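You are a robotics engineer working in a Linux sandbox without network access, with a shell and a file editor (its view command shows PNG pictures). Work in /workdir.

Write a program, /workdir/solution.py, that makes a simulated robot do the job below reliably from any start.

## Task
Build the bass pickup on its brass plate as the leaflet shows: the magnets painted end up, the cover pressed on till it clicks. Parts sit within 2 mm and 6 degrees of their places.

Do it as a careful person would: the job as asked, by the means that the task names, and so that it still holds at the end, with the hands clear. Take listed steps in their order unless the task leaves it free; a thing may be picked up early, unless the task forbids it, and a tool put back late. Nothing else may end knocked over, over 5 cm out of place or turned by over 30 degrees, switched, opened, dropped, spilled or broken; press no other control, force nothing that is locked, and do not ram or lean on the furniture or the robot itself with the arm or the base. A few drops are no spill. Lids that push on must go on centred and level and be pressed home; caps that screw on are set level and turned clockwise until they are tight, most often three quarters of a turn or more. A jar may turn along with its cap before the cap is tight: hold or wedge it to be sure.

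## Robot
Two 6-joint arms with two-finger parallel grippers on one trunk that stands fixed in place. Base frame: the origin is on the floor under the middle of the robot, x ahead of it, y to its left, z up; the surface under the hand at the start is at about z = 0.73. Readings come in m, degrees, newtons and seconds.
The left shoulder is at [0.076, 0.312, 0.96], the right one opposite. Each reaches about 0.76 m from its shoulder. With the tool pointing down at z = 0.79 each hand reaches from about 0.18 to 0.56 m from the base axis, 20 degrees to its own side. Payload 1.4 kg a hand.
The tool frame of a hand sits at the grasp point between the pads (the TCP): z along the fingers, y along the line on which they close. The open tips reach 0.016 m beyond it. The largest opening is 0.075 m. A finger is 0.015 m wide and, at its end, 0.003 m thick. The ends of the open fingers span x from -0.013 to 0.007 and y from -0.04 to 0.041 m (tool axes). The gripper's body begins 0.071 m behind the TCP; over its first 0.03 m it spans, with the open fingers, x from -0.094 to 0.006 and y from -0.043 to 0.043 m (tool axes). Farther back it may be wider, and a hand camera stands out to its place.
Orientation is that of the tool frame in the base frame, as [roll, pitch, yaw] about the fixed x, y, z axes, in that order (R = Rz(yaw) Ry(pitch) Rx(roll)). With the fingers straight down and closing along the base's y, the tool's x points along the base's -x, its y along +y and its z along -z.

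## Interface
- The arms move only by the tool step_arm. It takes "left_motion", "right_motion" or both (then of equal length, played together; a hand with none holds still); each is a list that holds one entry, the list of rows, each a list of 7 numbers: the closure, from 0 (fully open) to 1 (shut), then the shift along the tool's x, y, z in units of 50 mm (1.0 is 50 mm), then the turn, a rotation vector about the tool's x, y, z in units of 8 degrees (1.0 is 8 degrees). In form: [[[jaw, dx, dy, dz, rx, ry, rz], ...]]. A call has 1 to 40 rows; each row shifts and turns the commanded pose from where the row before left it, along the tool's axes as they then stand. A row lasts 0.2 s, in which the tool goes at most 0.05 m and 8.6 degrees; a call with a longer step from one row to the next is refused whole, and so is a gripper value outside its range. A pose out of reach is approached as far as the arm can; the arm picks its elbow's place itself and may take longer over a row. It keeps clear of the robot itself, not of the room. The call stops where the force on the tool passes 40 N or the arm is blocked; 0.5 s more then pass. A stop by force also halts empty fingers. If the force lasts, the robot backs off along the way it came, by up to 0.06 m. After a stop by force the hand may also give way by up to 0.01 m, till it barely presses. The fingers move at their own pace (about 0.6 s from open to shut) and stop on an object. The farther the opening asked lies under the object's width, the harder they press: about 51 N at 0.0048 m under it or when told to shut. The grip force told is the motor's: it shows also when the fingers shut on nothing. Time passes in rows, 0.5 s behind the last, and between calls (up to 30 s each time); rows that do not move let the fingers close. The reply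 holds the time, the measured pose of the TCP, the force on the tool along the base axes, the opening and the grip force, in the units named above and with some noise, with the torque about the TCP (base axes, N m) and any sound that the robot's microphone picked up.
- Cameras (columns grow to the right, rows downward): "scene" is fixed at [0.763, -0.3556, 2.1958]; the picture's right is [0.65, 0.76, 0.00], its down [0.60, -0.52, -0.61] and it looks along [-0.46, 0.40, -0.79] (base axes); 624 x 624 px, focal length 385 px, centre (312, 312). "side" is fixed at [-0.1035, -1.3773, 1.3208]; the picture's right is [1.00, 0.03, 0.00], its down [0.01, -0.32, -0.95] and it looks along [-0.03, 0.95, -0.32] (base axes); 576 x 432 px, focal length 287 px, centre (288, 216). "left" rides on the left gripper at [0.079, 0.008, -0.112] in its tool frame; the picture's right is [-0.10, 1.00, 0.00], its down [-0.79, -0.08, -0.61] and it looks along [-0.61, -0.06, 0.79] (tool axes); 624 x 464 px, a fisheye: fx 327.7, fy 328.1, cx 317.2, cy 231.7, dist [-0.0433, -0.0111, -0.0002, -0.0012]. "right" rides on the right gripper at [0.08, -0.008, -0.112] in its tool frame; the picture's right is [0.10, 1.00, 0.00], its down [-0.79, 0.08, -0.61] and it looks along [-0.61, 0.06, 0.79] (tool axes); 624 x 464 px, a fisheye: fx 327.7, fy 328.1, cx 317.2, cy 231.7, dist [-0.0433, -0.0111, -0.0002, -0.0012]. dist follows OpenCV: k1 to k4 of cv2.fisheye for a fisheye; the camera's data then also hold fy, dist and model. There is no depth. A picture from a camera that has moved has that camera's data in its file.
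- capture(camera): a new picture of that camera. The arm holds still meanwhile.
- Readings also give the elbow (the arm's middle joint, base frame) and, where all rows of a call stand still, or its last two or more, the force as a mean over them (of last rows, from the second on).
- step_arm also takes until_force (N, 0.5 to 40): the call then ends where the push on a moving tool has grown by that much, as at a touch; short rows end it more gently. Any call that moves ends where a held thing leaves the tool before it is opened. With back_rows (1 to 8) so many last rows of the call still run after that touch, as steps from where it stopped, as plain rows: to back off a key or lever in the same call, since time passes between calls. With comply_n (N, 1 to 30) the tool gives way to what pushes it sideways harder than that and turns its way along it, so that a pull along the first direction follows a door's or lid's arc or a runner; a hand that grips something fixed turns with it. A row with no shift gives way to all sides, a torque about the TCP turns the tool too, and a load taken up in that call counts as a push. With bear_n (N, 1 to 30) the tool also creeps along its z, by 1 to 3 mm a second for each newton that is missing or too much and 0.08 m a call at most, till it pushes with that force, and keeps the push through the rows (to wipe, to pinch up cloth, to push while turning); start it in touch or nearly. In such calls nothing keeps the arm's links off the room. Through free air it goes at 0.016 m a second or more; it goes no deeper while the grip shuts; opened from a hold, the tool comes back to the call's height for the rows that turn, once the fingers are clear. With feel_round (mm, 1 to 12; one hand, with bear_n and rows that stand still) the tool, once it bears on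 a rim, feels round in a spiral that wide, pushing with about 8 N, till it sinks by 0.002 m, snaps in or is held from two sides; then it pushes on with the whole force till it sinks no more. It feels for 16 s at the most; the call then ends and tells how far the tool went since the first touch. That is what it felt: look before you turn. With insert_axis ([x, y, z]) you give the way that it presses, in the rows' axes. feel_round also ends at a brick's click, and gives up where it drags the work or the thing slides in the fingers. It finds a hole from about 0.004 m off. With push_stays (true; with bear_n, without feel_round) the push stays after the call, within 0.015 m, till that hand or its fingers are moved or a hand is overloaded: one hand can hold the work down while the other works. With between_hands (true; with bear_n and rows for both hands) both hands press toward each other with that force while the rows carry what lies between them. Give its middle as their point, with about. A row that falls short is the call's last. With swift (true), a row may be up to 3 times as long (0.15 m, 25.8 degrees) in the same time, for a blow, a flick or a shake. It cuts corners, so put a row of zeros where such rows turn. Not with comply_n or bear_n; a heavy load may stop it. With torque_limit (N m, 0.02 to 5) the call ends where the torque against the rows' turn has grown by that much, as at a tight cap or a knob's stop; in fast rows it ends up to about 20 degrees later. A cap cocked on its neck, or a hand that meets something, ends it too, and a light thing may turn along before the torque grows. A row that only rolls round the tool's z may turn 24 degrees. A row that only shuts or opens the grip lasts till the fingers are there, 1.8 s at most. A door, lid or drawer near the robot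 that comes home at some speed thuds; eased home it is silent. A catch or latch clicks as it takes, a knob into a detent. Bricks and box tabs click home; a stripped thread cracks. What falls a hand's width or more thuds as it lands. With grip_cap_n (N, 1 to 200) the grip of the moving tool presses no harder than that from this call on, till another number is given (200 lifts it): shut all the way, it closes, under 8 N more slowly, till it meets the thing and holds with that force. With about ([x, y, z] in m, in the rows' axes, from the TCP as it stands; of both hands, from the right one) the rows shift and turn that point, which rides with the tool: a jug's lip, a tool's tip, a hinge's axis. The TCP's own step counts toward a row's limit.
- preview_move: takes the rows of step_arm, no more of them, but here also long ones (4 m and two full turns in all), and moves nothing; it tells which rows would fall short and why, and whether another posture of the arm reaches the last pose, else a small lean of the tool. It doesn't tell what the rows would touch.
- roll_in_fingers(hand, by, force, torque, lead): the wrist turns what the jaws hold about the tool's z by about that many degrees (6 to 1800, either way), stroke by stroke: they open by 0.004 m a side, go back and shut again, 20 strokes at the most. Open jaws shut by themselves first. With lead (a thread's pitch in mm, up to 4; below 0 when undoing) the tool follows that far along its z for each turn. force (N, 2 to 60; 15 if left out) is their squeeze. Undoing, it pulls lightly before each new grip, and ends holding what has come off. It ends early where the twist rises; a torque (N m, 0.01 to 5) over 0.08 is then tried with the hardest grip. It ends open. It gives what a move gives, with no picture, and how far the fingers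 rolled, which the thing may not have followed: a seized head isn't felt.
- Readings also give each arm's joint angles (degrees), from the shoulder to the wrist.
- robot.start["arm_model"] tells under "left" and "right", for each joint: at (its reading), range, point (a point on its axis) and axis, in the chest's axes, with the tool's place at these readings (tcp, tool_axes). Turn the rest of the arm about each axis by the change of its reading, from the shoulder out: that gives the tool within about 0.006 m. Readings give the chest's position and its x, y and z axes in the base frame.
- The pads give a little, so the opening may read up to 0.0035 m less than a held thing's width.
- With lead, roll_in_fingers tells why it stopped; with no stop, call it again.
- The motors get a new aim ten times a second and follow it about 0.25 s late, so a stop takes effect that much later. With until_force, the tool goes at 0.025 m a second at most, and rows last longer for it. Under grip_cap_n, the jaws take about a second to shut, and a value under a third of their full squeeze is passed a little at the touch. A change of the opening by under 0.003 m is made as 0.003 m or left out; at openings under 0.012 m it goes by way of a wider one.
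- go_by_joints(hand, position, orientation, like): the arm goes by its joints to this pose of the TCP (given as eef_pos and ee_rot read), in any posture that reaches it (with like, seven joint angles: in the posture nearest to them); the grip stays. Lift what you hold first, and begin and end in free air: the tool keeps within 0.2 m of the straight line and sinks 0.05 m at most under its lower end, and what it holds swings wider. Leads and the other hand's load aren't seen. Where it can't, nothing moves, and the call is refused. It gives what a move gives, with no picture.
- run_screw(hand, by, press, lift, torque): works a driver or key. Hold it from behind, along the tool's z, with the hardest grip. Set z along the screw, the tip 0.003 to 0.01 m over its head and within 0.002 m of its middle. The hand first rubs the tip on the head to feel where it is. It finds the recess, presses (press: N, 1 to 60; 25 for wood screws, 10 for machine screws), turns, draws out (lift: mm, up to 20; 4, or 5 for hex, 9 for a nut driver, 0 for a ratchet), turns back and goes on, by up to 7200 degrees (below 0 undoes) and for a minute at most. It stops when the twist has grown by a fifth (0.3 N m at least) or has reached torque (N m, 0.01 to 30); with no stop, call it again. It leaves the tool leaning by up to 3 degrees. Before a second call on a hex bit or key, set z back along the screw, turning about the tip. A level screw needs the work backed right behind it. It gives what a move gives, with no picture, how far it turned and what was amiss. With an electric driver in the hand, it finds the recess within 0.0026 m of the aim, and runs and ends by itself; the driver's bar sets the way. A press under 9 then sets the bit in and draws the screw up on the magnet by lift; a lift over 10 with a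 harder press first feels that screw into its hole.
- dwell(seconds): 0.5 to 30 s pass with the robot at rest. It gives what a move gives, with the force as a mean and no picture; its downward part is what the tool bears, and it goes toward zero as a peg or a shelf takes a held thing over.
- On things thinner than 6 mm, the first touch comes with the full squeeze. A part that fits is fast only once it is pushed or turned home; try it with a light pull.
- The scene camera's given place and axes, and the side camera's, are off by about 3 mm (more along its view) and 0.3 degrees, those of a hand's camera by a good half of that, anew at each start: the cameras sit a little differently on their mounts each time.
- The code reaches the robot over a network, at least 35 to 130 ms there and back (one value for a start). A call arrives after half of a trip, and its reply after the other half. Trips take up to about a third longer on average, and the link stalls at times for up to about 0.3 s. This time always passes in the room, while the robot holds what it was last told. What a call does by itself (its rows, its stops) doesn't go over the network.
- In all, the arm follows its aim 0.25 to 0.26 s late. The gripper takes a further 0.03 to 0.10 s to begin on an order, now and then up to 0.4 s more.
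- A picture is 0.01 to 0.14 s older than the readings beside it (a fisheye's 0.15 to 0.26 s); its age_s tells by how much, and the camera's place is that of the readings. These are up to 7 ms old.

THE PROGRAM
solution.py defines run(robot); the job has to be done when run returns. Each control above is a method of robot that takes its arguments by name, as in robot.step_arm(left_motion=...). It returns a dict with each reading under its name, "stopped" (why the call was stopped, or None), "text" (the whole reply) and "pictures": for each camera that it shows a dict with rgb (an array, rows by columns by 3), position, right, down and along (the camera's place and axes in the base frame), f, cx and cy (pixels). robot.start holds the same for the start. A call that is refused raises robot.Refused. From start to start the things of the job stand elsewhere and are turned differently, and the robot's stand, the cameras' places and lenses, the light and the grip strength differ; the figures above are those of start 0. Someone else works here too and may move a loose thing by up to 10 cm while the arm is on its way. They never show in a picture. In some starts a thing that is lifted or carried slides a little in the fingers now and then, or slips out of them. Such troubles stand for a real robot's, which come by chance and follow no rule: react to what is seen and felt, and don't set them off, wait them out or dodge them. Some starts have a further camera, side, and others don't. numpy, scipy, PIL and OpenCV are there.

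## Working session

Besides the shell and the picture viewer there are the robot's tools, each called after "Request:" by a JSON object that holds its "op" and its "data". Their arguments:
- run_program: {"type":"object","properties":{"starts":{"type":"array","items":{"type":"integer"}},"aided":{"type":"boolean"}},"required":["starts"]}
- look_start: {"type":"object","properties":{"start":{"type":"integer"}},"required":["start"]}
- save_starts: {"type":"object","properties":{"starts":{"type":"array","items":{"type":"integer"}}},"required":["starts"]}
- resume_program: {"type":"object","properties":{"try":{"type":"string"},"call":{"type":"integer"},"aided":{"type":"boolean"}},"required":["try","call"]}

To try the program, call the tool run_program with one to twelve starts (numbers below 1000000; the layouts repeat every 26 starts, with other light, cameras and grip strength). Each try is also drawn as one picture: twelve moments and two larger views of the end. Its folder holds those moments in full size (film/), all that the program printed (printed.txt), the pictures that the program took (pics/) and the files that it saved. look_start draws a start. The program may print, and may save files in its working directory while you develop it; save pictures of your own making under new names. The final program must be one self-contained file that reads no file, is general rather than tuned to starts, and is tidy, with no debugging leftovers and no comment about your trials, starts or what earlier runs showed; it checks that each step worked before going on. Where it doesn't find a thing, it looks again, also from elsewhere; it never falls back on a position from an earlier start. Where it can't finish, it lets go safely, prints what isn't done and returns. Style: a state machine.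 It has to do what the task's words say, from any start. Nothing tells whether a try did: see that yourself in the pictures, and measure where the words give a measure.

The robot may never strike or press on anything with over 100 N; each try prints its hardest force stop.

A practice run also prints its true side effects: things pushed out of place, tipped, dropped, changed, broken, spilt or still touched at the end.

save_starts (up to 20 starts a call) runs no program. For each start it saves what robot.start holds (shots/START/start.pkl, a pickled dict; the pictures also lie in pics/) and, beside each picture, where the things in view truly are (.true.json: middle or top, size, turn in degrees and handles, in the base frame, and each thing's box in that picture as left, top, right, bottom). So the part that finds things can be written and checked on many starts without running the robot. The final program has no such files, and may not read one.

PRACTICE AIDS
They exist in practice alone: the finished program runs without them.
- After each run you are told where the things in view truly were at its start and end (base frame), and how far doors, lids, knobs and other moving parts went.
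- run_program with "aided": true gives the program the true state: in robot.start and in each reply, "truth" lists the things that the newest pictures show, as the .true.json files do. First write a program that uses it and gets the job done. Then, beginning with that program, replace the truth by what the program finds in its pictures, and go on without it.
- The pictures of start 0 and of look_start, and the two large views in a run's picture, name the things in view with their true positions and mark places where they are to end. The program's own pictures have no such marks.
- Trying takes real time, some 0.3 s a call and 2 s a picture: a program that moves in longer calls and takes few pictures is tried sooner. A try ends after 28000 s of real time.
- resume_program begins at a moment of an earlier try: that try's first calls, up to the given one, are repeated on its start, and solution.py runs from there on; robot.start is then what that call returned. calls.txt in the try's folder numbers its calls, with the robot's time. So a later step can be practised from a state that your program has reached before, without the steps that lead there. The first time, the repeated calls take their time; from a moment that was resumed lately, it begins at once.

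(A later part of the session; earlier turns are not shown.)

```bash
cd /workdir && cat src/a_geometry.py src/d_arm.py
```

```text
"""Builds the bass pickup as its leaflet shows.

The steps are: two coils onto the pins of the brass plate, four red magnets into
the inner holes, four blue ones into the outer holes, and the cover pressed on.

The arms' readings are off by degrees and millimetres, so every move that matters
is referred to a picture from the hand's own camera. Edge models of the kit board
and of the parts are fitted to each picture; that gives the true pose of the hand
and of the parts in the board's frame ("world": origin under the middle of the
plate's nest, y along the board toward the magnet rack, z up). Lengths are in
millimetres and angles in degrees unless a name says otherwise.
"""
import itertools

import cv2
import numpy as np
from numpy.linalg import inv, norm
from scipy.spatial.transform import Rotation

# The kit.
BOARD_TOP_IN_BASE = 739.0
TABLE = -9.0
BOARD_HALF = (94.9, 210.0)
PLATE_HALF, PLATE_TOP = (25.05, 54.1), 2.6
PIN_Y, PIN_TOP = 39.0, 8.0
ROW_X, HOLE_YS = 11.25, (-28.5, -9.5, 9.5, 28.5)
RACK_X, RACK_Y, RACK_TOP = (-44.1, 44.1), (67.0, 195.3), 6.2
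RACK_SLOTS = [(x, 83.0 + 32.0 * k) for x in (-24.0, 24.0) for k in range(4)]
MAGNET_RADIUS, PAINT_LENGTH = 4.6, 6.5
SIZES = {"plate": (50.1, 108.2, PLATE_TOP), "coil": (21.0, 86.0, 14.0), "cover": (49.0, 91.2, 16.0),
         "red": (9.5, 9.5, 19.5), "blue": (9.5, 9.5, 17.5)}
MAGNETS = ("red", "blue")
LEAFLET_LEAN = 18.0

# The gripper, in the tool frame. A finger's points are (x, distance behind its pad, z).
FULL_OPENING = 75.0
FINGER_FRONT = np.array([(5.8, 2.85, 16), (5.3, 5.2, 2), (7.9, 8.3, -19), (5.9, 21.7, -45)])
FINGER_BACK = np.array([(-3.5, 0, 16), (-16.9, 0, 3), (-28.4, 0.7, -10), (-50.6, 2.2, -35)])
FINGER_ROOT = np.array([(5, 26, -52), (3, 26, -72), (3, 0, -72), (-84, 0, -62), (-84, 26, -66)])
FINGER_END = np.array([(6.0, 0, 16.0), (-1.0, 0, 16.0)])
PAD_END = np.array([(6.0, 0, 17.0), (-7.5, 0, 17.0)])
PAD_BACK = np.array([PAD_END[1], (-20, 0, 3), *FINGER_BACK[2:]])
HAND_CORNERS = np.array([(x, y * side, z) for side in (1, -1) for x, y, z in (
    (-94, 43, -71), (6, 43, -71), (-94, 48, -112), (62, 30, -96), (102, 30, -122), (-90, 45, -210), (0, 45, -210))])
GRIP_POINT = np.array([0, 0, 14.0])
JOINT_STIFFNESS = np.array([80, 80, 80, 10, 10, 10])  # N m per radian

X, Y, Z = np.eye(3)


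class Setback(Exception):
    """A step didn't work."""


def turn(axis, degrees):
    """The rotation matrix about a unit axis."""
    x, y, z = axis
    k = np.array([[0, -z, y], [z, 0, -x], [-y, x, 0.0]])
    angle = np.radians(degrees)
    return np.eye(3) + np.sin(angle) * k + (1 - np.cos(angle)) * k @ k


def frame(position=(0, 0, 0), rotation=None):
    pose = np.eye(4)
    pose[:3, 3] = position
    if rotation is not None:
        pose[:3, :3] = rotation
    return pose


def flat(x, y, z, yaw=0.0):
    return frame((x, y, z), turn(Z, yaw))


def place(pose, points):
    return np.asarray(points, float) @ pose[:3, :3].T + pose[:3, 3]


def raised(pose, height):
    return frame((0, 0, height)) @ pose


def from_rotvec(degrees):
    angle = norm(degrees)
    return turn(np.asarray(degrees) / angle, angle) if angle > 1e-12 else np.eye(3)


def to_rotvec(rotation):
    return np.degrees(Rotation.from_matrix(rotation).as_rotvec())


def turned_about(pose, point, rotation):
    return frame(point, rotation) @ frame(-np.asarray(point)) @ pose


def difference(a, b):
    """The shift and the turn about its own origin that take pose b to pose a."""
    return np.r_[a[:3, 3] - b[:3, 3], to_rotvec(a[:3, :3] @ b[:3, :3].T)]


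def displaced(pose, change):
    return frame(pose[:3, 3] + change[:3], from_rotvec(change[3:]) @ pose[:3, :3])


def yaw_of(pose):
    return np.degrees(np.arctan2(-pose[0, 1], pose[1, 1]))


def tilt_of(pose):
    return np.degrees(np.arccos(np.clip(pose[2, 2], -1, 1)))


def wrapped(angle, period=360.0):
    return (angle + period / 2) % period - period / 2


def hand_axes(yaw, pitch=0.0, roll=0.0):
    """Fingers down. With yaw 0 the camera is on the robot's side; a positive pitch lowers it."""
    return turn(Z, yaw) @ turn(X, roll) @ turn(Y, -pitch) @ np.diag([-1.0, 1.0, -1.0])


def both_fingers(points, opening):
    """A finger's points in the tool frame, once for each finger."""
    one = np.asarray(points, float) + (0, opening / 2, 0)
    return one, one * (1, -1, 1)


def box_corners(xs, ys, zs):
    return np.array(list(itertools.product(xs, ys, zs)), float)


def rows_between(start, end, pace):
    change = difference(end, start)
    count = int(max(norm(change[:3]) / pace, norm(change[3:]) / min(pace, 7.5))) + 1
    return [displaced(start, change * (i + 1) / count) for i in range(count)]


def gap_to_leaflet(points, foot):
    return foot + (points[:, 2] - TABLE) * np.tan(np.radians(LEAFLET_LEAN)) - points[:, 0]


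class Kinematics:
    """The arm's six turning joints, from the model in the start readings."""

    JOINTS = [0, 1, 3, 4, 5, 6]

    def __init__(self, start, side):
        model = start["arm_model"][side]
        chest = frame(np.array(start["chest position"]) * 1000, np.array(start["chest axes"]).T)
        self.rest = np.array(model["at"])[self.JOINTS]
        self.low, self.high = np.array(model["range"])[self.JOINTS].T
        self.points = place(chest, np.array(model["point"])[self.JOINTS] * 1000)
        axes = np.array(model["axis"])[self.JOINTS] @ chest[:3, :3].T
        self.axes = axes / norm(axes, axis=1)[:, None]
        self.tool = chest @ frame(np.array(model["tcp"]) * 1000, from_rotvec(to_rotvec(np.array(model["tool_axes"]).T)))

    def forward(self, joints):
        """The tool's pose, and how it shifts and turns for a degree of each joint."""
        rotation, shift = np.eye(3), np.zeros(3)
        points, axes = np.empty((6, 3)), np.empty((6, 3))
        for i in range(6):
            points[i], axes[i] = rotation @ self.points[i] + shift, rotation @ self.axes[i]
            rotation = rotation @ turn(self.axes[i], joints[i] - self.rest[i])
            shift = points[i] - rotation @ self.points[i]
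        pose = frame(shift, rotation) @ self.tool
        return pose, np.vstack([np.radians(np.cross(axes, pose[:3, 3] - points)).T, axes.T])

    def solve(self, pose, joints=None):
        """The joints that come nearest to a pose, and by how much they miss it."""
        if joints is None:
            outward, way = pose[:2, 3] - self.points[0, :2], np.sign(self.axes[0, 2])
            bearing = np.degrees(np.arctan2(outward[1], outward[0]))
            roll = np.clip(wrapped(bearing - yaw_of(pose)), -110, 110)
            joints = np.array([way * bearing, 50, 70, 50, 90, way * roll])
        scale = np.array([1, 1, 1, 3.5, 3.5, 3.5])
        for _ in range(20):
            reached, jacobian = self.forward(joints)
            miss, jacobian = difference(pose, reached) * scale, jacobian * scale[:, None]
            if norm(miss) < 0.05:
                break
            step = jacobian.T @ np.linalg.solve(jacobian @ jacobian.T + 0.003 * np.eye(6), miss)
            joints = np.clip(joints + step * min(1, 25 / np.abs(step).max()), self.low, self.high)
        return joints, norm(miss)

    def slack(self, joints):
        """Degrees left to the nearest joint limit; the straight elbow counts as nearer."""
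        return min((joints - self.low).min(), (self.high - joints).min(), (joints[2] - 22) / 2)


class ReadingError:
    """Learns from pictures how far the tool truly is from its reading (a Gaussian process over postures)."""

    def __init__(self, kinematics):
        self.kinematics = kinematics
        self.postures, self.traits, self.errors = [], [], []
        self.covariance = np.zeros((0, 0))
        self.weights = np.zeros(0)

    def traits_of(self, joints):
        pose, jacobian = self.kinematics.forward(joints)
        shifts, turns, zero = jacobian[:3], jacobian[3:], np.zeros((3, 6))
        frames = np.hstack([np.eye(3), pose[:3, :3]])
        return np.block([[1.5 * shifts, 1.0 * shifts, zero, frames * (20, 20, 8, 6, 6, 6), zero],
                         [1.5 * turns, zero, 2.0 * turns, zero, frames * (0.5, 0.5, 4, 1, 1, 1)]])

    def kinship(self, joints, traits):
        gaps = ((np.array(self.postures) - joints) ** 2).sum(1)
        local = np.exp(-gaps / (2 * 60 ** 2)) + 0.05 * np.exp(-gaps / (2 * 12 ** 2))
        return traits @ np.vstack(self.traits).T + np.kron(local, np.diag([9, 9, 9, 0.3, 0.3, 0.3]))

    def learn(self, joints, error, doubt):
        traits = self.traits_of(joints)
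        self.postures.append(joints)
        self.traits.append(traits)
        self.errors.append(error)
        rows = self.kinship(joints, traits)
        rows[:, -6:] += np.diag(np.array([1, 1, 1, 0.3, 0.3, 0.3]) * doubt) ** 2
        self.covariance = np.vstack([np.hstack([self.covariance, rows[:, :-6].T]), rows])
        if len(self.errors) > 70:
            del self.postures[0], self.traits[0], self.errors[0]
            self.covariance = self.covariance[6:, 6:]
        self.weights = np.linalg.solve(self.covariance, np.concatenate(self.errors))

    def at(self, joints):
        return self.kinship(joints, self.traits_of(joints)) @ self.weights if self.errors else np.zeros(6)


class Arm:
    """Moves one hand. reading and aim are poses as the robot reads them; all others are true poses in the world."""

    def __init__(self, robot, side):
        self.robot, self.side = robot, side
        self.outward = 1 if side == "left" else -1
        self.kinematics = Kinematics(robot.start, side)
        self.start_afresh(np.eye(4))
        self.load, self.load_in_hand = None, None
        self.heard_click = False
        self.take_readings(robot.start)
        self.aim = self.reading
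        self.closure = 0.0
        self.mount = inv(self.reading) @ self.camera_pose(robot.start["pictures"][side])

    def start_afresh(self, world):
        """Takes this as the world's pose in the base frame, and forgets what was learnt about the readings."""
        self.world, self.error = world, ReadingError(self.kinematics)
        self.last_miss, self.last_fit = np.zeros(6), (np.zeros(6), 1.0)

    @staticmethod
    def camera_pose(picture):
        axes = np.array([picture["right"], picture["down"], picture["along"]]).T
        return frame(np.array(picture["position"]) * 1000, from_rotvec(to_rotvec(axes)))

    def take_readings(self, reply):
        self.reading = frame(np.array(reply[self.side + "_eef_pos"]) * 1000,
                             Rotation.from_euler("xyz", reply[self.side + "_ee_rot"], degrees=True).as_matrix())
        self.joints = np.array(reply[self.side + "_joint angles"])[Kinematics.JOINTS]
        self.opening = reply[self.side + "_opening"] * 1000
        self.force = np.array(reply[self.side + "_force"])
        self.heard_click |= "click" in reply["text"]

    @property
    def pose(self):
        return inv(self.world) @ displaced(self.reading, self.error.at(self.joints) + self.last_miss)

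    def saw_itself_at(self, pose, doubt):
        error = difference(self.world @ pose, self.reading)
        self.error.learn(self.joints, error, doubt)
        self.last_miss = error - self.error.at(self.joints)

    def reading_for(self, pose):
        """What the robot will read when the tool truly is at this pose."""
        true, joints = self.world @ pose, self.joints
        near = norm(true[:3, 3] - self.reading[:3, 3]) < 60 and norm(difference(true, self.reading)[3:]) < 25
        for _ in range(2):
            joints = self.kinematics.solve(displaced(true, -self.error.at(joints)), joints if near else None)[0]
        return displaced(true, -self.error.at(joints) - self.last_miss * near)

    def slack(self, pose, heights=(0,)):
        """The least slack of the joints at these heights above a pose; 0 where it is out of reach."""
        true = self.world @ pose
        joints, miss = self.kinematics.solve(true)
        reading, least = displaced(true, -self.error.at(joints)), np.inf
        for height in heights:
            if miss < 60:
                joints, miss = self.kinematics.solve(raised(reading, height), joints)
            if miss > 0.5:
                return 0.0
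            least = min(least, self.kinematics.slack(joints) + height / 15)
        return least

    def play(self, aims, **options):
        """Runs through these commanded poses, a row each."""
        for first in range(0, len(aims), 40):
            rows, commanded = [], self.aim
            for aim in aims[first:first + 40]:
                step = inv(commanded) @ aim
                row = np.round(np.r_[step[:3, 3] / 50, to_rotvec(step[:3, :3]) / 8], 3)
                commanded = commanded @ frame(row[:3] * 50, from_rotvec(row[3:] * 8))
                rows.append([float(self.closure)] + row.tolist())
            reply = self.robot.step_arm(**{self.side + "_motion": [rows]}, **options)
            self.take_readings(reply)
            halted = reply["stopped"] or "out of reach" in reply["text"]
            self.aim = self.reading if halted else commanded
            if halted:
                raise Setback(reply["stopped"] or "a pose was out of reach")

    def swing_to(self, aim, leaflet=np.inf):
        """Goes the way that the joints would, without dipping between the two ends or nearing the leaflet."""
        lead = difference(self.aim, self.reading)
        if norm(lead[:3]) > 12 or norm(lead[3:]) > 3.5:
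            self.aim = self.reading
        points = np.vstack([HAND_CORNERS, *both_fingers(PAD_END, self.opening)])
        if self.load:
            points = np.vstack([points, place(self.load_in_hand, self.load.outline)])
        start, end = self.kinematics.solve(self.aim, self.joints)[0], self.kinematics.solve(aim)[0]
        count = int(max(norm(aim[:3, 3] - self.aim[:3, 3]) / 30, np.abs(end - start).max() / 6)) + 2
        shares = np.linspace(0, 1, count + 1)
        poses, lows, gaps = [], [], []
        for joints in start + np.outer(shares, end - start):
            poses.append(self.kinematics.forward(joints)[0])
            true = place(inv(self.world) @ displaced(poses[-1], self.error.at(joints)), points)
            lows.append(true[:, 2].min())
            gaps.append(min(gap_to_leaflet(true, leaflet).min(), 30))
        lifts = lows[0] + shares * (lows[-1] - lows[0]) - lows
        retreats = np.maximum(gaps[0] + shares * (gaps[-1] - gaps[0]) - gaps, 0)
        aims = [self.aim]
        for pose, lift, retreat in zip(poses[1:-1], lifts[1:-1], retreats[1:-1]):
            aims += rows_between(aims[-1], frame((-retreat, 0, lift)) @ pose, 40)
        self.play(aims[1:] + rows_between(aims[-1], aim, 40))

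    def go(self, *poses, pace=8.0):
        """Moves through poses by as much as they are away. Friction or a touch may keep the tool short of them."""
        aims = [self.aim]
        for pose in poses:
            aims += rows_between(aims[-1], displaced(self.aim, difference(self.reading_for(pose), self.reading)), pace)
        self.play(aims[1:])

    def come_down_to(self, pose, pace=6.0):
        """Gets over a pose first, and then down to it."""
        away = self.pose[:3, 3] - pose[:3, 3]
        self.go(raised(pose, np.clip(away[2], 0, norm(away[:2]))), pose, pace=pace)

    def aim_at(self, aim, pace=5.0):
        self.play(rows_between(self.aim, aim, pace))

    def settle(self, pose, across, height, angle, point=GRIP_POINT, tries=4):
        """Nudges the sticky joints until this point of the tool is where the pose has it."""
        pivot = frame(point)
        target = self.reading_for(pose) @ pivot
        for _ in range(tries):
            miss = difference(target, self.reading @ pivot)
            aim = displaced(self.aim @ pivot, 0.7 * miss) @ inv(pivot)
            there = norm(miss[:2]) < across and abs(miss[2]) < height and norm(miss[3:]) < angle
            if there or norm(aim[:3, 3] - self.reading[:3, 3]) > 14:
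                return
            self.aim_at(aim, 8)

    def bear_down(self, touch, force):
        """Commands the soft joints so far beyond the aim touch that the tool presses straight down."""
        joints = self.kinematics.solve(touch, self.joints)[0]
        torques = np.degrees(self.kinematics.forward(joints)[1][:3]).T @ (-Z * force) / 1000
        aim = self.kinematics.forward(joints + np.degrees(torques / JOINT_STIFFNESS))[0]
        self.play(rows_between(self.aim, aim, 8) + [aim] * 2)

    def set_opening(self, opening, **options):
        self.closure = round(1 - opening / FULL_OPENING, 3)
        self.play([self.aim], **options)

    def grips(self, part):
        return -3.5 < self.opening - part.size[0] < 1.5

    def picture(self):
        self.take_readings(self.robot.dwell(seconds=0.5))
        return self.robot.capture(camera=self.side)["pictures"][self.side]

    def calibrate_camera(self):
        """Finds from the fingers' outlines how the camera sits on the hand."""
        view = View(self.picture(), self.mount)
        fit = view.fit(np.eye(4), finger_edges(self.opening), (8, 5, 3, 2, 2), (3, 3, 3, 0.02, 0.02, 0.02))
        if fit.share > 0.6:
            self.mount = inv(fit.pose) @ self.mount
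        return fit.share > 0.6
```

```bash
cd /workdir && cat src/b_vision.py src/c_search.py
```

```text
# Edge models. A row is: point (3), direction (3), colour weights (3), drop, weight.
# The thing lies left of the direction, and is higher than its surroundings in the
# weighted colour (all weights zero: any contrast). Where a side face shows, the
# outline lies lower by the drop.
GREY = np.array([0.4, 0.45, 0.15])
REDNESS = np.array([1.0, 0.0, 0.0])
PALENESS = np.array([0.0, 0.3, 0.7])
WOODINESS = np.array([1.3, -1.3, 0.0])
WALNUT = np.array([0.0, -1.2, 0.9])
PAINTS = {"red": np.array([0.8, -1.3, 0.0]), "blue": np.array([-1.0, 0.0, 1.1])}
ANY = np.zeros(3)


def line(a, b, colour, count, drop=0.0, weight=1.0):
    a, b = np.asarray(a, float), np.asarray(b, float)
    points = a + np.outer((np.arange(count) + 0.5) / count, b - a)
    return np.hstack([points, np.tile(np.r_[(b - a) / norm(b - a), colour, drop, weight], (count, 1))])


def rectangle(xs, ys, z, colour, counts, margin=1.5, drop=0.0, weight=1.0, without=None):
    (x0, x1), (y0, y1), m = sorted(xs), sorted(ys), margin
    sides = {"-y": ((x0 + m, y0), (x1 - m, y0)), "+x": ((x1, y0 + m), (x1, y1 - m)),
             "+y": ((x1 - m, y1), (x0 + m, y1)), "-x": ((x0, y1 - m), (x0, y0 + m))}
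    return np.vstack([line((*a, z), (*b, z), colour, counts[name[1] == "x"], drop, weight)
                      for name, (a, b) in sides.items() if name != without])


def circle(x, y, z, radius, colour, count, drop=0.0, weight=1.0):
    angles = (np.arange(count) + 0.5) * 2 * np.pi / count
    c, s, zero = np.cos(angles), np.sin(angles), np.zeros(count)
    return np.hstack([np.c_[x + radius * c, y + radius * s, z + zero, -s, c, zero],
                      np.tile(np.r_[colour, drop, weight], (count, 1))])


def centred(half):
    return (-half[0], half[0]), (-half[1], half[1])


BOARD_OUTLINE = rectangle(*centred(BOARD_HALF), -4.0, WOODINESS, (24, 50), 4)
BOARD_EDGES = np.vstack(
    [rectangle(*centred(BOARD_HALF), -0.9, REDNESS, (30, 70), 4, weight=0.6),
     rectangle((-90.1, -76.05), (-65.05, 65.05), 0.0, PALENESS, (4, 30)),
     rectangle(RACK_X, RACK_Y, RACK_TOP, WALNUT, (20, 30), 3, drop=RACK_TOP, weight=0.7)]
    + [rectangle((26 * s, 33.4 * s), (-32.65, 32.65), 1.9, -REDNESS, (3, 24), drop=1.9, without=side)
       for s, side in ((1, "-x"), (-1, "+x"))]
    + [rectangle((-15.25, 15.25), (55 * s, 62.45 * s), 1.9, -REDNESS, (14, 3), drop=1.9, without=side)
       for s, side in ((1, "-y"), (-1, "+y"))])

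# A part's frame has its origin in the middle of its top face and y along its length.
PART_EDGES = {
    "plate": np.vstack([rectangle(*centred(PLATE_HALF), 0, REDNESS, (14, 30), 10)]
                       + [circle(0, y, 0, 1.4, -REDNESS, 10) for y in (-50.5, 50.5)]),
    "coil": np.vstack([rectangle(*centred((10.5, 43.0)), 0, PALENESS, (6, 24), 5, drop=0.6, weight=0.5)]
                      + [circle(0, y, 0, 5.0, -GREY, 18) for y in HOLE_YS]
                      + [circle(0, y, 0, 1.7, -GREY, 10) for y in (-PIN_Y, PIN_Y)]),
    "cover": np.vstack([rectangle(*centred((24.5, 45.65)), 0, -GREY, (16, 30), 5, drop=16.0)]
                       + [circle(x, y, 0, 5.3, ANY, 14, weight=0.8) for x in (-ROW_X, ROW_X) for y in HOLE_YS]),
    **{colour: circle(0, 0, 0, MAGNET_RADIUS, paint, 28, drop=PAINT_LENGTH) for colour, paint in PAINTS.items()}}


def finger_edges(opening):
    chain = np.vstack([FINGER_FRONT[::-1], FINGER_END[:1], FINGER_BACK])
    one, other = both_fingers(chain, opening)
    counts = (12, 10, 10, 2, 4, 8, 8, 8)
    return np.vstack([line(one[i], one[i + 1], -GREY, n) for i, n in enumerate(counts)]
                     + [line(other[i + 1], other[i], -GREY, n) for i, n in enumerate(counts)])


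class Fit:
    """A model's pose, how many of its edge points show, and how many of them the picture bears out."""

    def __init__(self, pose, shown, met):
        self.pose, self.shown, self.met = pose, shown, met
        self.share = met / max(shown, 1)


class View:
    """A picture from a hand camera. pose is the camera's pose in the frame that the models are given in."""

    def __init__(self, picture, pose):
        self.rgb = cv2.GaussianBlur(picture["rgb"].astype(np.float32), (0, 0), 0.7)
        self.focal = np.array([picture["f"], picture["fy"]])
        self.centre = np.array([picture["cx"], picture["cy"]]) - 0.5
        self.distortion = picture["dist"]
        self.pose = pose
        self.located = self.shows_load = False
        height, width = self.rgb.shape[:2]
        self.blind = np.ones((height, width), np.uint8)
        cv2.circle(self.blind, (width // 2, height // 2), int(self.focal[0]), 0, -1)
        cv2.rectangle(self.blind, (0, 0), (width - 1, height - 1), 1, 7)

    def pixels(self, points):
        local = (points - self.pose[:3, 3]) @ self.pose[:3, :3]
        off_axis = np.hypot(local[..., 0], local[..., 1]) + 1e-9
        angle = np.minimum(np.arctan2(off_axis, local[..., 2]), 1.4)
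        k, a2 = self.distortion, angle * angle
        bent = angle * (1 + a2 * (k[0] + a2 * (k[1] + a2 * (k[2] + a2 * k[3]))))
        return local[..., :2] * (bent / off_axis)[..., None] * self.focal + self.centre

    def cover_up(self, mask, points, margin):
        """Marks in the mask what the hull of these points hides."""
        between = np.vstack([points + t * (points[:, None] - points) for t in (0.25, 0.5, 1.0)]).reshape(-1, 3)
        hull = cv2.convexHull(np.round(self.pixels(between)).astype(np.int32))
        cv2.fillConvexPoly(mask, hull, 1)
        cv2.polylines(mask, [hull], True, 1, 2 * margin)

    def hide_gripper(self, tool, opening):
        tip = np.vstack([FINGER_FRONT[:3], FINGER_END, FINGER_BACK[:3]])
        root = np.vstack([FINGER_FRONT[2:], FINGER_BACK[2:], FINGER_ROOT])
        body = box_corners((-94, 3), (-48, 48), (-70, -112))
        for points in (*both_fingers(tip, opening), *both_fingers(root, opening), body):
            self.cover_up(self.blind, place(tool, points), 2)

    @staticmethod
    def is_clear(mask, pixels):
        columns = np.clip(np.round(pixels[..., 0]).astype(int), 0, mask.shape[1] - 1)
        rows = np.clip(np.round(pixels[..., 1]).astype(int), 0, mask.shape[0] - 1)
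        return mask[rows, columns] == 0

    def colours(self, pixels):
        pixels = pixels.astype(np.float32)
        return cv2.remap(self.rgb, pixels[..., 0], pixels[..., 1], cv2.INTER_CUBIC)

    def plan(self, xs, ys, z, mask=None):
        """The picture laid on a level plane: colours and visibility, indexed by x and then y."""
        grid = np.stack(np.meshgrid(xs, ys, [z], indexing="ij"), -1)[:, :, 0]
        pixels = self.pixels(grid)
        return np.maximum(self.colours(pixels), 1), self.is_clear(self.blind if mask is None else mask, pixels)

    def find_edges(self, pose, edges, reach, mask):
        """Seeks each edge point across its edge, up to reach pixels away."""
        eye = place(inv(pose), self.pose[:3, 3])
        local = edges[:, :3].copy()
        facing = (eye[0] - local[:, 0]) * edges[:, 4] - (eye[1] - local[:, 1]) * edges[:, 3] > 0
        local[:, 2] -= facing * edges[:, 9]
        points = place(pose, local)
        pixels = self.pixels(points)
        along = self.pixels(points + 0.1 * edges[:, 3:6] @ pose[:3, :3].T) - pixels
        normals = np.c_[-along[:, 1], along[:, 0]] / (norm(along, axis=1)[:, None] + 1e-9)
        step = 0.5 if reach < 9 else 1.0
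        offsets = np.arange(-reach - 3 * step, reach + 3.1 * step, step)
        profile = self.colours(pixels[:, None] + offsets[:, None] * normals[:, None])
        change = profile[:, :-2] - profile[:, 2:]
        slope = np.where(edges[:, 6:9].any(1)[:, None], np.einsum("nsc,nc->ns", change, edges[:, 6:9]),
                         np.abs(change @ GREY))
        offsets = offsets[1:-1]
        peak = (slope[:, 1:-1] >= slope[:, :-2]) & (slope[:, 1:-1] > slope[:, 2:])
        merit = np.where(peak, slope[:, 1:-1], 0) * np.exp(-0.5 * (offsets[1:-1] / reach) ** 2)
        rows, best = np.arange(len(edges)), merit.argmax(1) + 1
        before, top, after = slope[rows, best - 1], slope[rows, best], slope[rows, best + 1]
        offset = offsets[best] + step / 2 * np.clip((before - after) / np.minimum(before - 2 * top + after, -1e-6), -1, 1)
        found = pixels + normals * offset[:, None]
        shown = self.is_clear(mask, pixels)
        usable = shown & self.is_clear(mask, found) & (merit.max(1) > 2.0)
        return local, found, normals, usable * np.clip(top / 10, 0, 1) * edges[:, 10], shown

    def fit(self, pose, edges, reaches, spread, mask=None, pivot=None):
        """Moves a model onto the picture's edges.

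        spread tells how far the given pose may be off: along and about the axes of the
        frame pivot (by default the model's own). The fit also allows for bright areas
        spreading into dark ones by a fraction of a pixel.
        """
        mask = self.blind if mask is None else mask
        pivot = pose if pivot is None else pivot
        within = inv(pivot) @ pose
        stiffness = np.diag(1 / np.r_[spread, 0.25] ** 2)
        bright = np.sign(edges[:, 6:9].sum(1)) * (np.abs(edges[:, 6:9].sum(1)) > 0.7)
        change = np.zeros(7)
        for reach in reaches:
            local, found, normals, weights, shown = self.find_edges(pose, edges, reach, mask)
            for scale in (reach / 2, reach / 4, reach / 6, reach / 6):
                points = place(pose, local)
                pixels = self.pixels(points)
                misses = ((pixels - found) * normals).sum(1) + bright * change[6]
                slopes = np.stack([((self.pixels(points + 0.01 * axis) - pixels) * normals).sum(1)
                                   for axis in np.eye(3)], 1) / 0.01
                arms = points - place(pivot, change[:3])
                jacobian = np.c_[slopes @ pivot[:3, :3], np.radians(np.cross(arms, slopes)) @ pivot[:3, :3], bright]
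                trust = weights ** 2 / (1 + (misses / max(scale, 0.4)) ** 2) ** 2 / max(reach / 4, 0.5) ** 2
                change -= np.linalg.solve((jacobian.T * trust) @ jacobian + stiffness,
                                          (jacobian.T * trust) @ misses + stiffness @ change)
                pose = pivot @ frame(change[:3], from_rotvec(change[3:6])) @ within
        return Fit(pose, int(shown.sum()), int(((weights > 0) & (np.abs(misses) < 0.7)).sum()))


def find_board(view):
    """Seeks the wooden board on the green table, in a view whose pose is given in the base frame."""
    step = 5.0
    xs, ys = np.arange(200, 850, step), np.arange(-600, 600, step)
    colours, seen = view.plan(xs, ys, BOARD_TOP_IN_BASE)
    wood = (colours[..., 0] - colours[..., 1]) / (colours[..., 0] + colours[..., 1])
    wood = (np.clip(wood - 0.04, -0.07, 0.07) * seen).astype(np.float32)
    offsets = np.stack(np.meshgrid(*[np.arange(-270, 271, step)] * 2, indexing="ij"), -1)
    guesses = []
    for yaw in range(-24, 25, 6):
        outside = (np.abs(offsets @ turn(Z, yaw)[:2, :2]) - BOARD_HALF).max(-1)
        match = cv2.filter2D(wood, -1, np.select([outside < 0, outside < 35], [1, -1.5]).astype(np.float32),
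                             borderType=cv2.BORDER_CONSTANT)
        i, j = np.unravel_index(match.argmax(), match.shape)
        guesses.append((match[i, j], xs[i], ys[j], yaw))
    _, x, y, yaw = max(guesses)
    for shift in ((0, 0), (0, 25), (0, -25), (20, 0), (-20, 0)):
        pose = flat(x + shift[0], y + shift[1], BOARD_TOP_IN_BASE, yaw)
        pose = view.fit(pose, BOARD_OUTLINE, (40, 30, 20, 12, 8), (20, 20, 20, 6, 6, 6), pivot=view.pose).pose
        fit = view.fit(pose, BOARD_EDGES, (6, 4, 3, 2), (10, 10, 10, 3, 3, 3))
        if fit.share > 0.75 and fit.met > 200:
            return fit
    return None


def likely_places(view, kind, mask):
    """Where the picture, seen from above, has a coil's dark holes or a cover's dark body."""
    step = 2.0
    xs, ys = np.arange(-260, 240, step), np.arange(-380, 380, step)
    colours, seen = view.plan(xs, ys, 10.0, mask)
    seen = seen.astype(np.float32)
    light = colours @ GREY
    light = ((light / np.median(light[seen > 0]) / 2 if kind == "coil" else np.log(light)) * seen).astype(np.float32)
    offsets = np.stack(np.meshgrid(*[np.arange(-64, 65, step)] * 2, indexing="ij"), -1)
    best, best_yaw = np.zeros(seen.shape), np.zeros(seen.shape)
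    for yaw in range(-90, 90, 6):
        local = offsets @ turn(Z, yaw)[:2, :2]
        outside = (np.abs(local) - np.array(SIZES[kind][:2]) / 2).max(-1)
        if kind == "coil":
            from_hole = np.min([norm(local - (0, y), axis=-1) for y in HOLE_YS], 0)
            bright, dark = (outside < -1) & (from_hole > 6), from_hole < 4
        else:
            bright, dark = (outside > 4) & (outside < 14), outside < 0
        contrast = 0
        for sign, area in ((1, bright), (-1, dark)):
            kernel = (area / area.sum()).astype(np.float32)
            share = cv2.filter2D(seen, -1, kernel, borderType=cv2.BORDER_CONSTANT)
            mean = cv2.filter2D(light, -1, kernel, borderType=cv2.BORDER_CONSTANT) / np.maximum(share, 0.1)
            contrast = contrast + np.where(share > 0.6, sign * mean, -9)
        best_yaw[contrast > best] = yaw
        best = np.maximum(best, contrast)
    peaks = np.argwhere((best > 0.15) & (best == cv2.dilate(best, np.ones((21, 21)))))
    return [flat(xs[i], ys[j], 10.0, best_yaw[i, j]) for i, j in sorted(peaks, key=lambda p: -best[tuple(p)])[:4]]


def fit_roughly_known(view, kind, guess, mask):
    """Fits a coil or cover that may lie on the board or the table, or lean on the board's edge."""
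    eye, edges, half = view.pose[:3, 3], PART_EDGES[kind], SIZES[kind][2] / 2
    seen_at = half if kind == "cover" else 2 * half
    height = seen_at + TABLE * np.clip((np.abs(guess[:2, 3]) - BOARD_HALF).max() / 25, 0, 1)
    point = eye + (guess[:3, 3] - eye) * (eye[2] - height) / (eye[2] - guess[2, 3])
    wide = float(np.clip(2000 / norm(point - eye), 5, 14))
    fits = []
    for lean in (0, 25, -25) if kind == "coil" else (0, 12, -12):
        pose = frame(point, turn(Z, yaw_of(guess)) @ turn(Y, lean)) @ frame((0, 0, 2 * half - seen_at))
        if kind == "cover":
            pose = view.fit(pose, edges[edges[:, 9] > 0], (wide, wide, 4), (8, 8, 0.3, 0.5, 0.5, 8), mask).pose
        pose = view.fit(pose, edges, (wide, 4), (5, 5, 0.04 * wide, 2, 2, 5), mask).pose
        fits.append(view.fit(pose, edges, (3, 2, 2), (3, 3, 0.04 * wide, 3, 3, 3), mask))
    return max(fits, key=lambda fit: fit.met - 0.1 * tilt_of(fit.pose))


def painted(colours):
    """Which of these colours are those of the magnets' paints."""
    red, green, blue = np.moveaxis(colours, -1, 0)
    return {"red": (red - green > 45) & (green - blue < 0.22 * (red - green)) & (red > 1.3 * green),
            "blue": (blue - red > 8) & (blue - green > 8)}


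def leaflet_foot(view, mask):
    """The x of the leaflet's lower edge, or None where it doesn't show."""
    xs = np.arange(BOARD_HALF[0] + 15, 380, 2.0)
    colours, seen = view.plan(xs, np.arange(-160, 160, 4.0), TABLE, mask)
    paper = cv2.erode((seen & (colours[..., 0] > colours[..., 1])).astype(np.uint8), np.ones((31, 11)))
    feet = xs[paper.argmax(0)[paper.any(0)]] - 30
    return np.percentile(feet, 15) if len(feet) > 12 else None
```

```bash
cd /workdir && cat src/e_bench.py src/f_plan.py
```

```text
class Part:
    """A coil, magnet, cover or the plate. seat is the place in the pickup that it has taken."""

    def __init__(self, kind, pose):
        self.kind, self.pose = kind, pose
        self.size = np.array(SIZES[kind])
        self.seat = None
        self.seen_from = np.inf
        heights = (0, -self.size[2])
        if kind in MAGNETS:
            self.outline = np.vstack([circle(0, 0, z, self.size[0] / 2, ANY, 8)[:, :3] for z in heights])
        else:
            self.outline = box_corners(*centred(self.size[:2] / 2), heights)

    @property
    def middle(self):
        return place(self.pose, (0, 0, -self.size[2] / 2))

    def gap_to(self, points):
        local = place(inv(self.pose), points) + (0, 0, self.size[2] / 2)
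        if self.kind in MAGNETS:
            local = np.c_[norm(local[:, :2], axis=1), np.zeros(len(local)), local[:, 2]]
        return gap_to_box(local, self.size / 2)

    def level(self, height):
        self.pose = flat(*self.pose[:2, 3], height, yaw_of(self.pose))


def gap_to_box(points, half):
    beyond = np.abs(points) - half
    return norm(np.maximum(beyond, 0), axis=1) + np.minimum(beyond.max(1), 0)


class Seat:
    """A place in the pickup, given on the plate."""

    def __init__(self, kind, x, y):
        self.kind = kind
        self.on_plate = frame((x, y, SIZES[kind][2]))


SEATS = ([Seat("coil", x, 0) for x in (ROW_X, -ROW_X)]
         + [Seat(colour, x, y * side) for colour, y in (("red", HOLE_YS[2]), ("blue", HOLE_YS[3]))
            for x in (ROW_X, -ROW_X) for side in (-1, 1)]
         + [Seat("cover", 0, 0)])
WANTED = {kind: sum(seat.kind == kind for seat in SEATS) for kind in ("coil", "cover", *MAGNETS)}
FIXTURES = [((0, 0, TABLE - 50), (2000, 2000, 50)), ((0, 0, TABLE / 2), (*BOARD_HALF, -TABLE / 2)),
            ((0, np.mean(RACK_Y), 0), (RACK_X[1], np.ptp(RACK_Y) / 2, RACK_TOP)), ((0, 0, 0), (33.4, 62.5, 1.9))]
NEARBY = sorted(itertools.product(range(-35, 36, 7), range(-35, 36, 7), [0]), key=norm)[:81]
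CLOSE_VIEW = 230.0


class Bench:
    """What is known of the things on the bench, kept up to date from the hand cameras."""

    def __init__(self):
        self.plate = Part("plate", frame((0, 0, PLATE_TOP)))
        self.parts = []
        self.leaflet = np.inf
        self.last_loss = None

    def count(self, kind):
        return sum(part.kind == kind for part in self.parts)

    def missing(self):
        return [kind for kind, number in WANTED.items() if self.count(kind) < number]

    def forget(self, part):
        self.parts.remove(part)
        self.last_loss = part.pose[:2, 3]

    def taker_of(self, seat):
        return next((part for part in self.parts if part.seat is seat), None)

    def pose_of(self, goal):
        """The pose of a seat or of a free spot; a magnet's seat goes by the coil that takes it."""
        if not isinstance(goal, Seat):
            return goal
        pose = self.plate.pose @ goal.on_plate
        coils = [part for part in self.parts if part.kind == "coil" and part.seat]
        if goal.kind in MAGNETS and len(coils) == 2:
            holes = np.vstack([place(coil.pose, [(0, y, 0) for y in HOLE_YS]) for coil in coils])
            pose[:2, 3] = holes[norm(holes - pose[:3, 3], axis=1).argmin(), :2]
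        return pose

    def offset(self, part, goal):
        """How far beside and how far above its goal a part is, at its worst corner."""
        corners = np.zeros((1, 3)) if part.kind in MAGNETS else part.outline[part.outline[:, 2] == 0]
        actual = place(inv(self.pose_of(goal)) @ part.pose, corners)
        beside = min(norm(actual[:, :2] - way * corners[:, :2], axis=1).max() for way in (1, -1))
        return beside, actual[:, 2].max()

    def gap_to(self, points, but=None):
        """How near these points come to anything."""
        gaps = [gap_to_leaflet(points, self.leaflet).min() - 10]
        gaps += [gap_to_box(points - middle, half).min() for middle, half in FIXTURES]
        gaps += [part.gap_to(points).min() for part in (self.plate, *self.parts) if part is not but]
        return min(gaps)

    def mask(self, view, target=None):
        """Hides the gripper and the parts; with a target, only the parts that may be in front of it."""
        mask, eye = view.blind.copy(), view.pose[:3, 3]
        for part in self.parts:
            if target is None or part is not target and (
                    norm(part.middle - eye) < norm(target.middle - eye) or part.pose[2, 3] > target.pose[2, 3] + 1):
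                view.cover_up(mask, place(part.pose, part.outline), 2)
        return mask

    def look(self, arm):
        """Takes a picture and brings the hand's pose and the parts' poses up to date."""
        view = View(arm.picture(), arm.pose @ arm.mount)
        view.hide_gripper(arm.pose, arm.opening)
        view.located = self.locate(arm, view)
        if arm.load:
            view.shows_load = self.follow_load(arm, view)
        for part in (*self.parts, self.plate):
            if part is self.plate or part.seat:
                self.follow_seated(view, part)
            elif part is not arm.load:
                self.follow_loose(view, part)
        return view

    def locate(self, arm, view):
        """Finds from the board's edges where the camera is, trying nearby places if the expected one doesn't fit."""
        guess, best, most = view.pose, None, 0
        joints, share = arm.last_fit
        enough = min(share - 0.06, 0.92) if np.abs(arm.joints - joints).max() < 15 else 0.92
        for shift in NEARBY:
            fit = self.fit_board(arm, view, frame(shift) @ guess, (8, 5, 3) if best else (4, 3), (5, 5, 5, 1, 1, 1))
            merit = (fit.met + 8) / (fit.shown + 16) - norm(fit.pose[:3, 3] - guess[:3, 3]) / 600
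            if merit > most:
                best, most = fit, merit
            if best.met > 0.95 * best.shown + 2 or not any(shift) and (best.share > enough or best.shown < 25):
                break
        best = self.fit_board(arm, view, best.pose, (3, 2), (2, 2, 2, 1, 1, 1))
        located = best.met >= 25 and best.share > (0.72 if best.met > 90 else 0.83)
        view.pose = best.pose if located else guess
        if located:
            arm.saw_itself_at(view.pose @ inv(arm.mount), 0.4 + 60 / best.met)
            arm.last_fit = (arm.joints, best.share)
        return located

    def fit_board(self, arm, view, camera, reaches, spread):
        """A fit whose pose is the camera's, starting from this one."""
        view.pose, tool = camera, camera @ inv(arm.mount)
        if arm.load:
            arm.load.pose = tool @ arm.load_in_hand
        fit = view.fit(np.eye(4), BOARD_EDGES, reaches, spread, self.mask(view), frame(tool[:3, 3]))
        fit.pose = inv(fit.pose) @ camera
        return fit

    @staticmethod
    def share_in_view(view, part, mask):
        return view.is_clear(mask, view.pixels(place(part.pose, PART_EDGES[part.kind][:, :3]))).mean()

    def follow_seated(self, view, part):
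        """Refits the plate, or a part on it, within the play that it has."""
        if part.kind in MAGNETS:
            part.pose[:2, 3] = self.pose_of(part.seat)[:2, 3]
        elif view.located and norm(part.middle - view.pose[:3, 3]) < CLOSE_VIEW:
            mask, height = self.mask(view, part), part.pose[2, 3]
            if self.share_in_view(view, part, mask) > 0.3:
                fit = view.fit(part.pose, PART_EDGES[part.kind], (4, 3, 2), (1, 1, 0.05, 0.05, 0.05, 1), mask)
                if fit.share > 0.75:
                    part.pose = fit.pose
                    part.level(height)

    def follow_loose(self, view, part):
        """Refits a coil or cover that lies in view, and forgets one that is no longer there."""
        distance = norm(part.middle - view.pose[:3, 3])
        close = distance < CLOSE_VIEW
        if part.kind in MAGNETS or not (close or view.located and distance < part.seen_from):
            return
        edges, mask = PART_EDGES[part.kind], self.mask(view, part)
        in_view = self.share_in_view(view, part, mask)
        if in_view < (0.3 if close else 0.8):
            return
        spread = np.array((3, 3, 2, 3, 3, 3) if close else (3, 3, 0.2, 1, 1, 3))
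        fit = view.fit(part.pose, edges, (4, 3, 2), spread, mask)
        if fit.share < 0.85 and close and in_view > 0.5:
            fit = max(fit, view.fit(part.pose, edges, (14, 10, 6, 4, 3, 2), spread, mask),
                      fit_roughly_known(view, part.kind, part.pose, mask), key=lambda fit: fit.met)
        if fit.share > (0.7 if close and in_view > 0.5 else 0.8):
            part.pose, part.seen_from = fit.pose, distance
        elif close and in_view > 0.7:
            self.forget(part)

    def follow_load(self, arm, view):
        """Refits the part in the hand, where it may have slid, and tells whether it shows there."""
        part, edges, mask = arm.load, PART_EDGES[arm.load.kind], view.blind
        guess, spread = arm.pose @ arm.load_in_hand, np.array((1.5, 0.3, 2, 1, 3, 1))
        if part.kind in MAGNETS:
            across_pads = place(arm.load_in_hand, edges[:, :3])[:, 1] - arm.load_in_hand[1, 3]
            edges, mask, spread = edges[np.abs(across_pads) < 3.2], 0 * mask, np.array((0.3, 0.1, 2, 0.01, 0.01, 0.01))
        pivot = arm.pose @ frame(GRIP_POINT)
        fit = view.fit(guess, edges, (4, 3, 2), spread, mask, pivot)
        if fit.share < 0.85:
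            wide = view.fit(guess, edges, (14, 10, 6, 4, 3, 2), 2 * spread, mask, pivot)
            fit = wide if wide.met > 1.1 * fit.met else fit
        part.pose = fit.pose if fit.share > 0.55 else guess
        arm.load_in_hand = inv(arm.pose) @ part.pose
        return fit.share > 0.55

    @staticmethod
    def paint_at(view, pose, mask):
        """The paint on a magnet's top face at this pose: "red", "blue", None or "hidden"."""
        pixels = view.pixels(place(pose, np.vstack([circle(0, 0, -1, radius, ANY, 8)[:, :3] for radius in (1.5, 3)])))
        if view.is_clear(mask, pixels).mean() < 0.9:
            return "hidden"
        return next((colour for colour, has in painted(view.colours(pixels[None])).items() if has.mean() > 0.5), None)

    def confirm_magnet(self, view, magnet, spread):
        """Refits a standing magnet, or forgets it if its painted end isn't there."""
        paint = self.paint_at(view, magnet.pose, view.blind)
        fit = view.fit(magnet.pose, PART_EDGES[magnet.kind], (6, 4, 3, 2), (*spread, 0.01, 0.01, 0.01))
        if fit.share > 0.7 and fit.met > 12 and self.paint_at(view, fit.pose, view.blind) in (magnet.kind, "hidden"):
            magnet.pose = fit.pose
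        elif paint not in (magnet.kind, "hidden"):
            self.forget(magnet)

    def search(self, view):
        """Adds the parts that are missing from the list and show in this view."""
        for kind in ("cover", "coil"):
            if self.count(kind) == WANTED[kind]:
                continue
            mask = self.mask(view)
            view.cover_up(mask, box_corners(RACK_X, RACK_Y, (0, RACK_TOP)), 1)
            for guess in likely_places(view, kind, mask):
                fit = fit_roughly_known(view, kind, guess, mask)
                sure = fit.share > {"cover": 0.72, "coil": 0.85}[kind] and fit.shown > 0.8 * len(PART_EDGES[kind])
                apart = all(part.gap_to(fit.pose[None, :3, 3])[0] > 3 for part in self.parts)
                if sure and apart and self.count(kind) < WANTED[kind]:
                    self.parts.append(Part(kind, fit.pose))
        for (x, y), colour in itertools.product(RACK_SLOTS, MAGNETS):
            pose = frame((x, y, SIZES[colour][2]))
            if self.count(colour) < WANTED[colour] and self.paint_at(view, pose, self.mask(view)) == colour:
                self.parts.append(Part(colour, pose))


def finger_points():
    """Points all over a finger, close together near its end."""
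    points = []
    for z in (17, 14, 11, 7, 3, -3, -10, -19, -27, -35):
        front, thickness = (np.interp(-z, -FINGER_FRONT[:, 2], FINGER_FRONT[:, i]) for i in (0, 1))
        back = np.interp(-z, -PAD_BACK[:, 2], PAD_BACK[:, 0])
        points += itertools.product(np.linspace(back, front, int(min((front - back) / 4, 7)) + 2), (0, thickness), [z])
    return np.array(points)


FINGER_POINTS = finger_points()
HOVER = 45.0
DEEP_GRIP, SHALLOW_GRIP = 9.0, 3.0
MAGNET_LEAN = 13.0
PITCHES = (-24, -16, -8, 0, 10, 20, 28, 36, 42)
FREE_SPOTS = [(0, -130), (-45, -130), (45, -130), (0, -160), (-62, 0), (62, 0), (-68, 130), (68, 130)]


def hand_points(tool, opening):
    return place(tool, np.vstack([*both_fingers(FINGER_POINTS, opening), HAND_CORNERS]))


def grip_at(yaw, pitch, depth, offset=0.0):
    """The tool's pose on a part's top face, with the fingers' lowest points this far below it."""
    axes = hand_axes(yaw, pitch)
    position = -axes @ (PAD_END.mean(0) + 0.08 * pitch * X)
    position[2] = -depth - (PAD_END @ axes.T)[:, 2].min()
    return frame(position + (0, offset, 0), axes)


def depth_of(grip):
    return -place(grip, PAD_END)[:, 2].min()


class Move:
    """How a part gets from where it lies to its goal, which is a seat or a free spot.

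    The hand, opened to the width opening, takes the part at pick and then holds it at hold (both in
    the part's frame). At the goal the part is turned by spin, a magnet is tipped by lean to find
    its hole, and the hand opens to the width release.
    """

    def __init__(self, arm, part, goal, pitch, hold):
        self.arm, self.part, self.goal, self.pitch, self.hold = arm, part, goal, pitch, hold
        self.pick = self.opening = self.spin = self.lean = self.release = None


class Planner:
    """Chooses hands and postures that are in reach, clear of other things and give the camera a good view."""

    def __init__(self, arms, bench):
        self.arms, self.bench = arms, bench
        self.failures = []

    @staticmethod
    def strain(arm, tool, heights=(0, HOVER)):
        slack = arm.slack(tool, heights)
        return np.inf if slack < 2 else 100 / slack

    def room(self, tool, part, extras):
        """The widest opening, by one of these extras, with which the hand stays clear, and a cost for being near things."""
        for extra in extras:
            gap = self.bench.gap_to(hand_points(tool, part.size[0] + extra), but=part)
            if gap > 1.0:
                return part.size[0] + extra, 8 / gap + 30 / extra
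        return None, np.inf

    def viewpoint(self, point, distance=100, pitches=(-20, 0, 20)):
        """A hand and a pose from which its camera looks down on a point."""
        options = [(np.inf, -1, None, None)]
        for arm, pitch, yaw in itertools.product(self.arms, pitches, range(-120, 121, 30)):
            axes = hand_axes(yaw, pitch)
            tool = frame(point - axes @ (0, 0, distance), axes)
            if self.bench.gap_to(hand_points(tool, FULL_OPENING)) > 0.3 * distance:
                options.append((abs(pitch - pitches[0]) + self.strain(arm, tool, (0,)), len(options), arm, tool))
        return min(options)[2:]

    def press(self, part):
        """A hand, and a pose in the part's frame, with its shut fingertips on the middle of the top face."""
        options = [(np.inf, -1, None, None)]
        for arm, pitch, yaw in itertools.product(self.arms, (-16, -8, 0, 10, 20, 28, 36), range(-180, 180, 15)):
            grip = grip_at(yaw, pitch, 0)
            cost = abs(pitch) / 2 + self.dislike(arm, pitch)
            gap = self.bench.gap_to(hand_points(part.pose @ grip, 0), but=part)
            if gap > 1 and cost < min(options)[0]:
                options.append((cost + 15 / gap + self.strain(arm, part.pose @ grip), len(options), arm, grip))
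        return min(options)[2:]

    def dislike(self, arm, pitch):
        """A cost for postures like those that have just failed."""
        return sum(6 / (1 + abs(pitch - move.pitch) / 5) for move in self.failures if move.arm is arm)

    def beside_a_coil(self, part, goal):
        return part.kind == "coil" and isinstance(goal, Seat) and any(other.seat for other in self.bench.parts)

    def drop(self, move, hold):
        """How far above its goal a part that is held so has to be let go, because the fingers land on a coil."""
        if self.beside_a_coil(move.part, move.goal):
            return depth_of(hold)
        if move.part.kind in MAGNETS and isinstance(move.goal, Seat):
            return depth_of(hold) + 1.5 + SIZES["coil"][2] - move.part.size[2]
        return 0.0

    def plan_pick(self, move, offset):
        """Chooses how the hand comes to the part, and gives the cost."""
        part, depth, least = move.part, depth_of(move.hold), np.inf
        if part.kind in MAGNETS:
            turns, rolls = range(-180, 180, 20), (0,)
        else:
            turns, rolls = (-90, 90), (0, -6, 6, -12, 12, -18, 18)
        for roll, yaw in itertools.product(rolls, turns):
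            hold = grip_at(yaw, move.pitch, depth, offset * np.sign(yaw))
            pick = turned_about(hold, (0, 0, -depth / 2), turn(Y, roll))
            cost = abs(roll) + (self.strain(move.arm, part.pose @ pick) if abs(roll) < least else np.inf)
            if cost < least:
                opening, crowding = self.room(part.pose @ pick, part, (14, 9, 6, 4))
                if cost + crowding < least:
                    least, move.pick, move.opening, move.hold = cost + crowding, pick, opening, hold
        return least

    def plan_placing(self, move):
        """Chooses how the held part is brought to its goal, and gives the cost."""
        arm, part, pose, least = move.arm, move.part, self.bench.pose_of(move.goal), np.inf
        drop = self.drop(move, move.hold)
        for spin in range(-180, 180, 20 if part.kind in MAGNETS else 180):
            tool = raised(pose @ flat(0, 0, 0, spin) @ move.hold, drop)
            cost, lean = self.strain(arm, tool) + abs(spin) / 60 * (part.kind in MAGNETS), 0
            if cost < least and part.kind in MAGNETS and isinstance(move.goal, Seat):
                foot = pose[:3, 3] + Z * (SIZES["coil"][2] - part.size[2])
                entering = raised(tool, SIZES["coil"][2] - drop)
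                strain, lean = min((self.strain(arm, turned_about(entering, foot, turn(tool[:3, 1], lean)), (0, 15))
                                    + (lean > 0), lean) for lean in (-MAGNET_LEAN, MAGNET_LEAN))
                cost += strain / 2
            if cost < least:
                release, crowding = self.room(raised(tool, 1.3 * self.beside_a_coil(part, move.goal)), part, (6, 4))
                if cost + crowding < least:
                    least, move.spin, move.lean, move.release = cost + crowding, spin, lean, release
        return least

    def plan(self, part, goal):
        """The best move of a part to its goal and its cost, or None."""
        depth = SHALLOW_GRIP if self.beside_a_coil(part, goal) else DEEP_GRIP
        offsets = (0,) if part.kind in MAGNETS else (0, -8, 8, -16, 16)
        grips = [((pitch + 24) * 0.35 + abs(offset) + self.dislike(arm, pitch), arm, pitch, offset)
                 for arm, pitch, offset in itertools.product(self.arms, PITCHES, offsets)]
        least, best = np.inf, None
        for awkwardness, arm, pitch, offset in sorted(grips, key=lambda grip: grip[0]):
            if awkwardness + 20 > least:
                break
            move = Move(arm, part, goal, pitch, grip_at(90, pitch, depth, offset))
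            cost = awkwardness + self.plan_placing(move)
            if cost + 6 < least:
                cost += self.plan_pick(move, offset)
                if cost < least and self.plan_placing(move) < np.inf:
                    least, best = cost, move
        return least, best

    def free_spots(self, part):
        """Poses on the board where a part has room to be put down and taken again."""
        for (x, y), yaw in itertools.product(FREE_SPOTS, (0,) if part.kind in MAGNETS else (0, 45, -45, 90)):
            pose = flat(x, y, part.size[2], yaw)
            ground = box_corners(*[np.linspace(-half, half, 12) for half in part.size[:2] / 2], [7 - part.size[2]])
            points = place(pose, ground)
            if (np.abs(points[:, :2]) < BOARD_HALF).all() and self.bench.gap_to(points, but=part) > 6.9:
                yield pose

    def plan_for(self, seat):
        """A move that fills a seat, or else one that brings a part for it within better reach."""
        parts = [part for part in self.bench.parts if part.kind == seat.kind and not part.seat]
        for part in parts:
            move = self.plan(part, seat)[1]
            if move:
                return move
        for part in parts:
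            for spot in self.free_spots(part):
                move = self.plan(part, spot)[1]
                if move and self.plan(Part(part.kind, spot), seat)[1]:
                    return move
        return None
```

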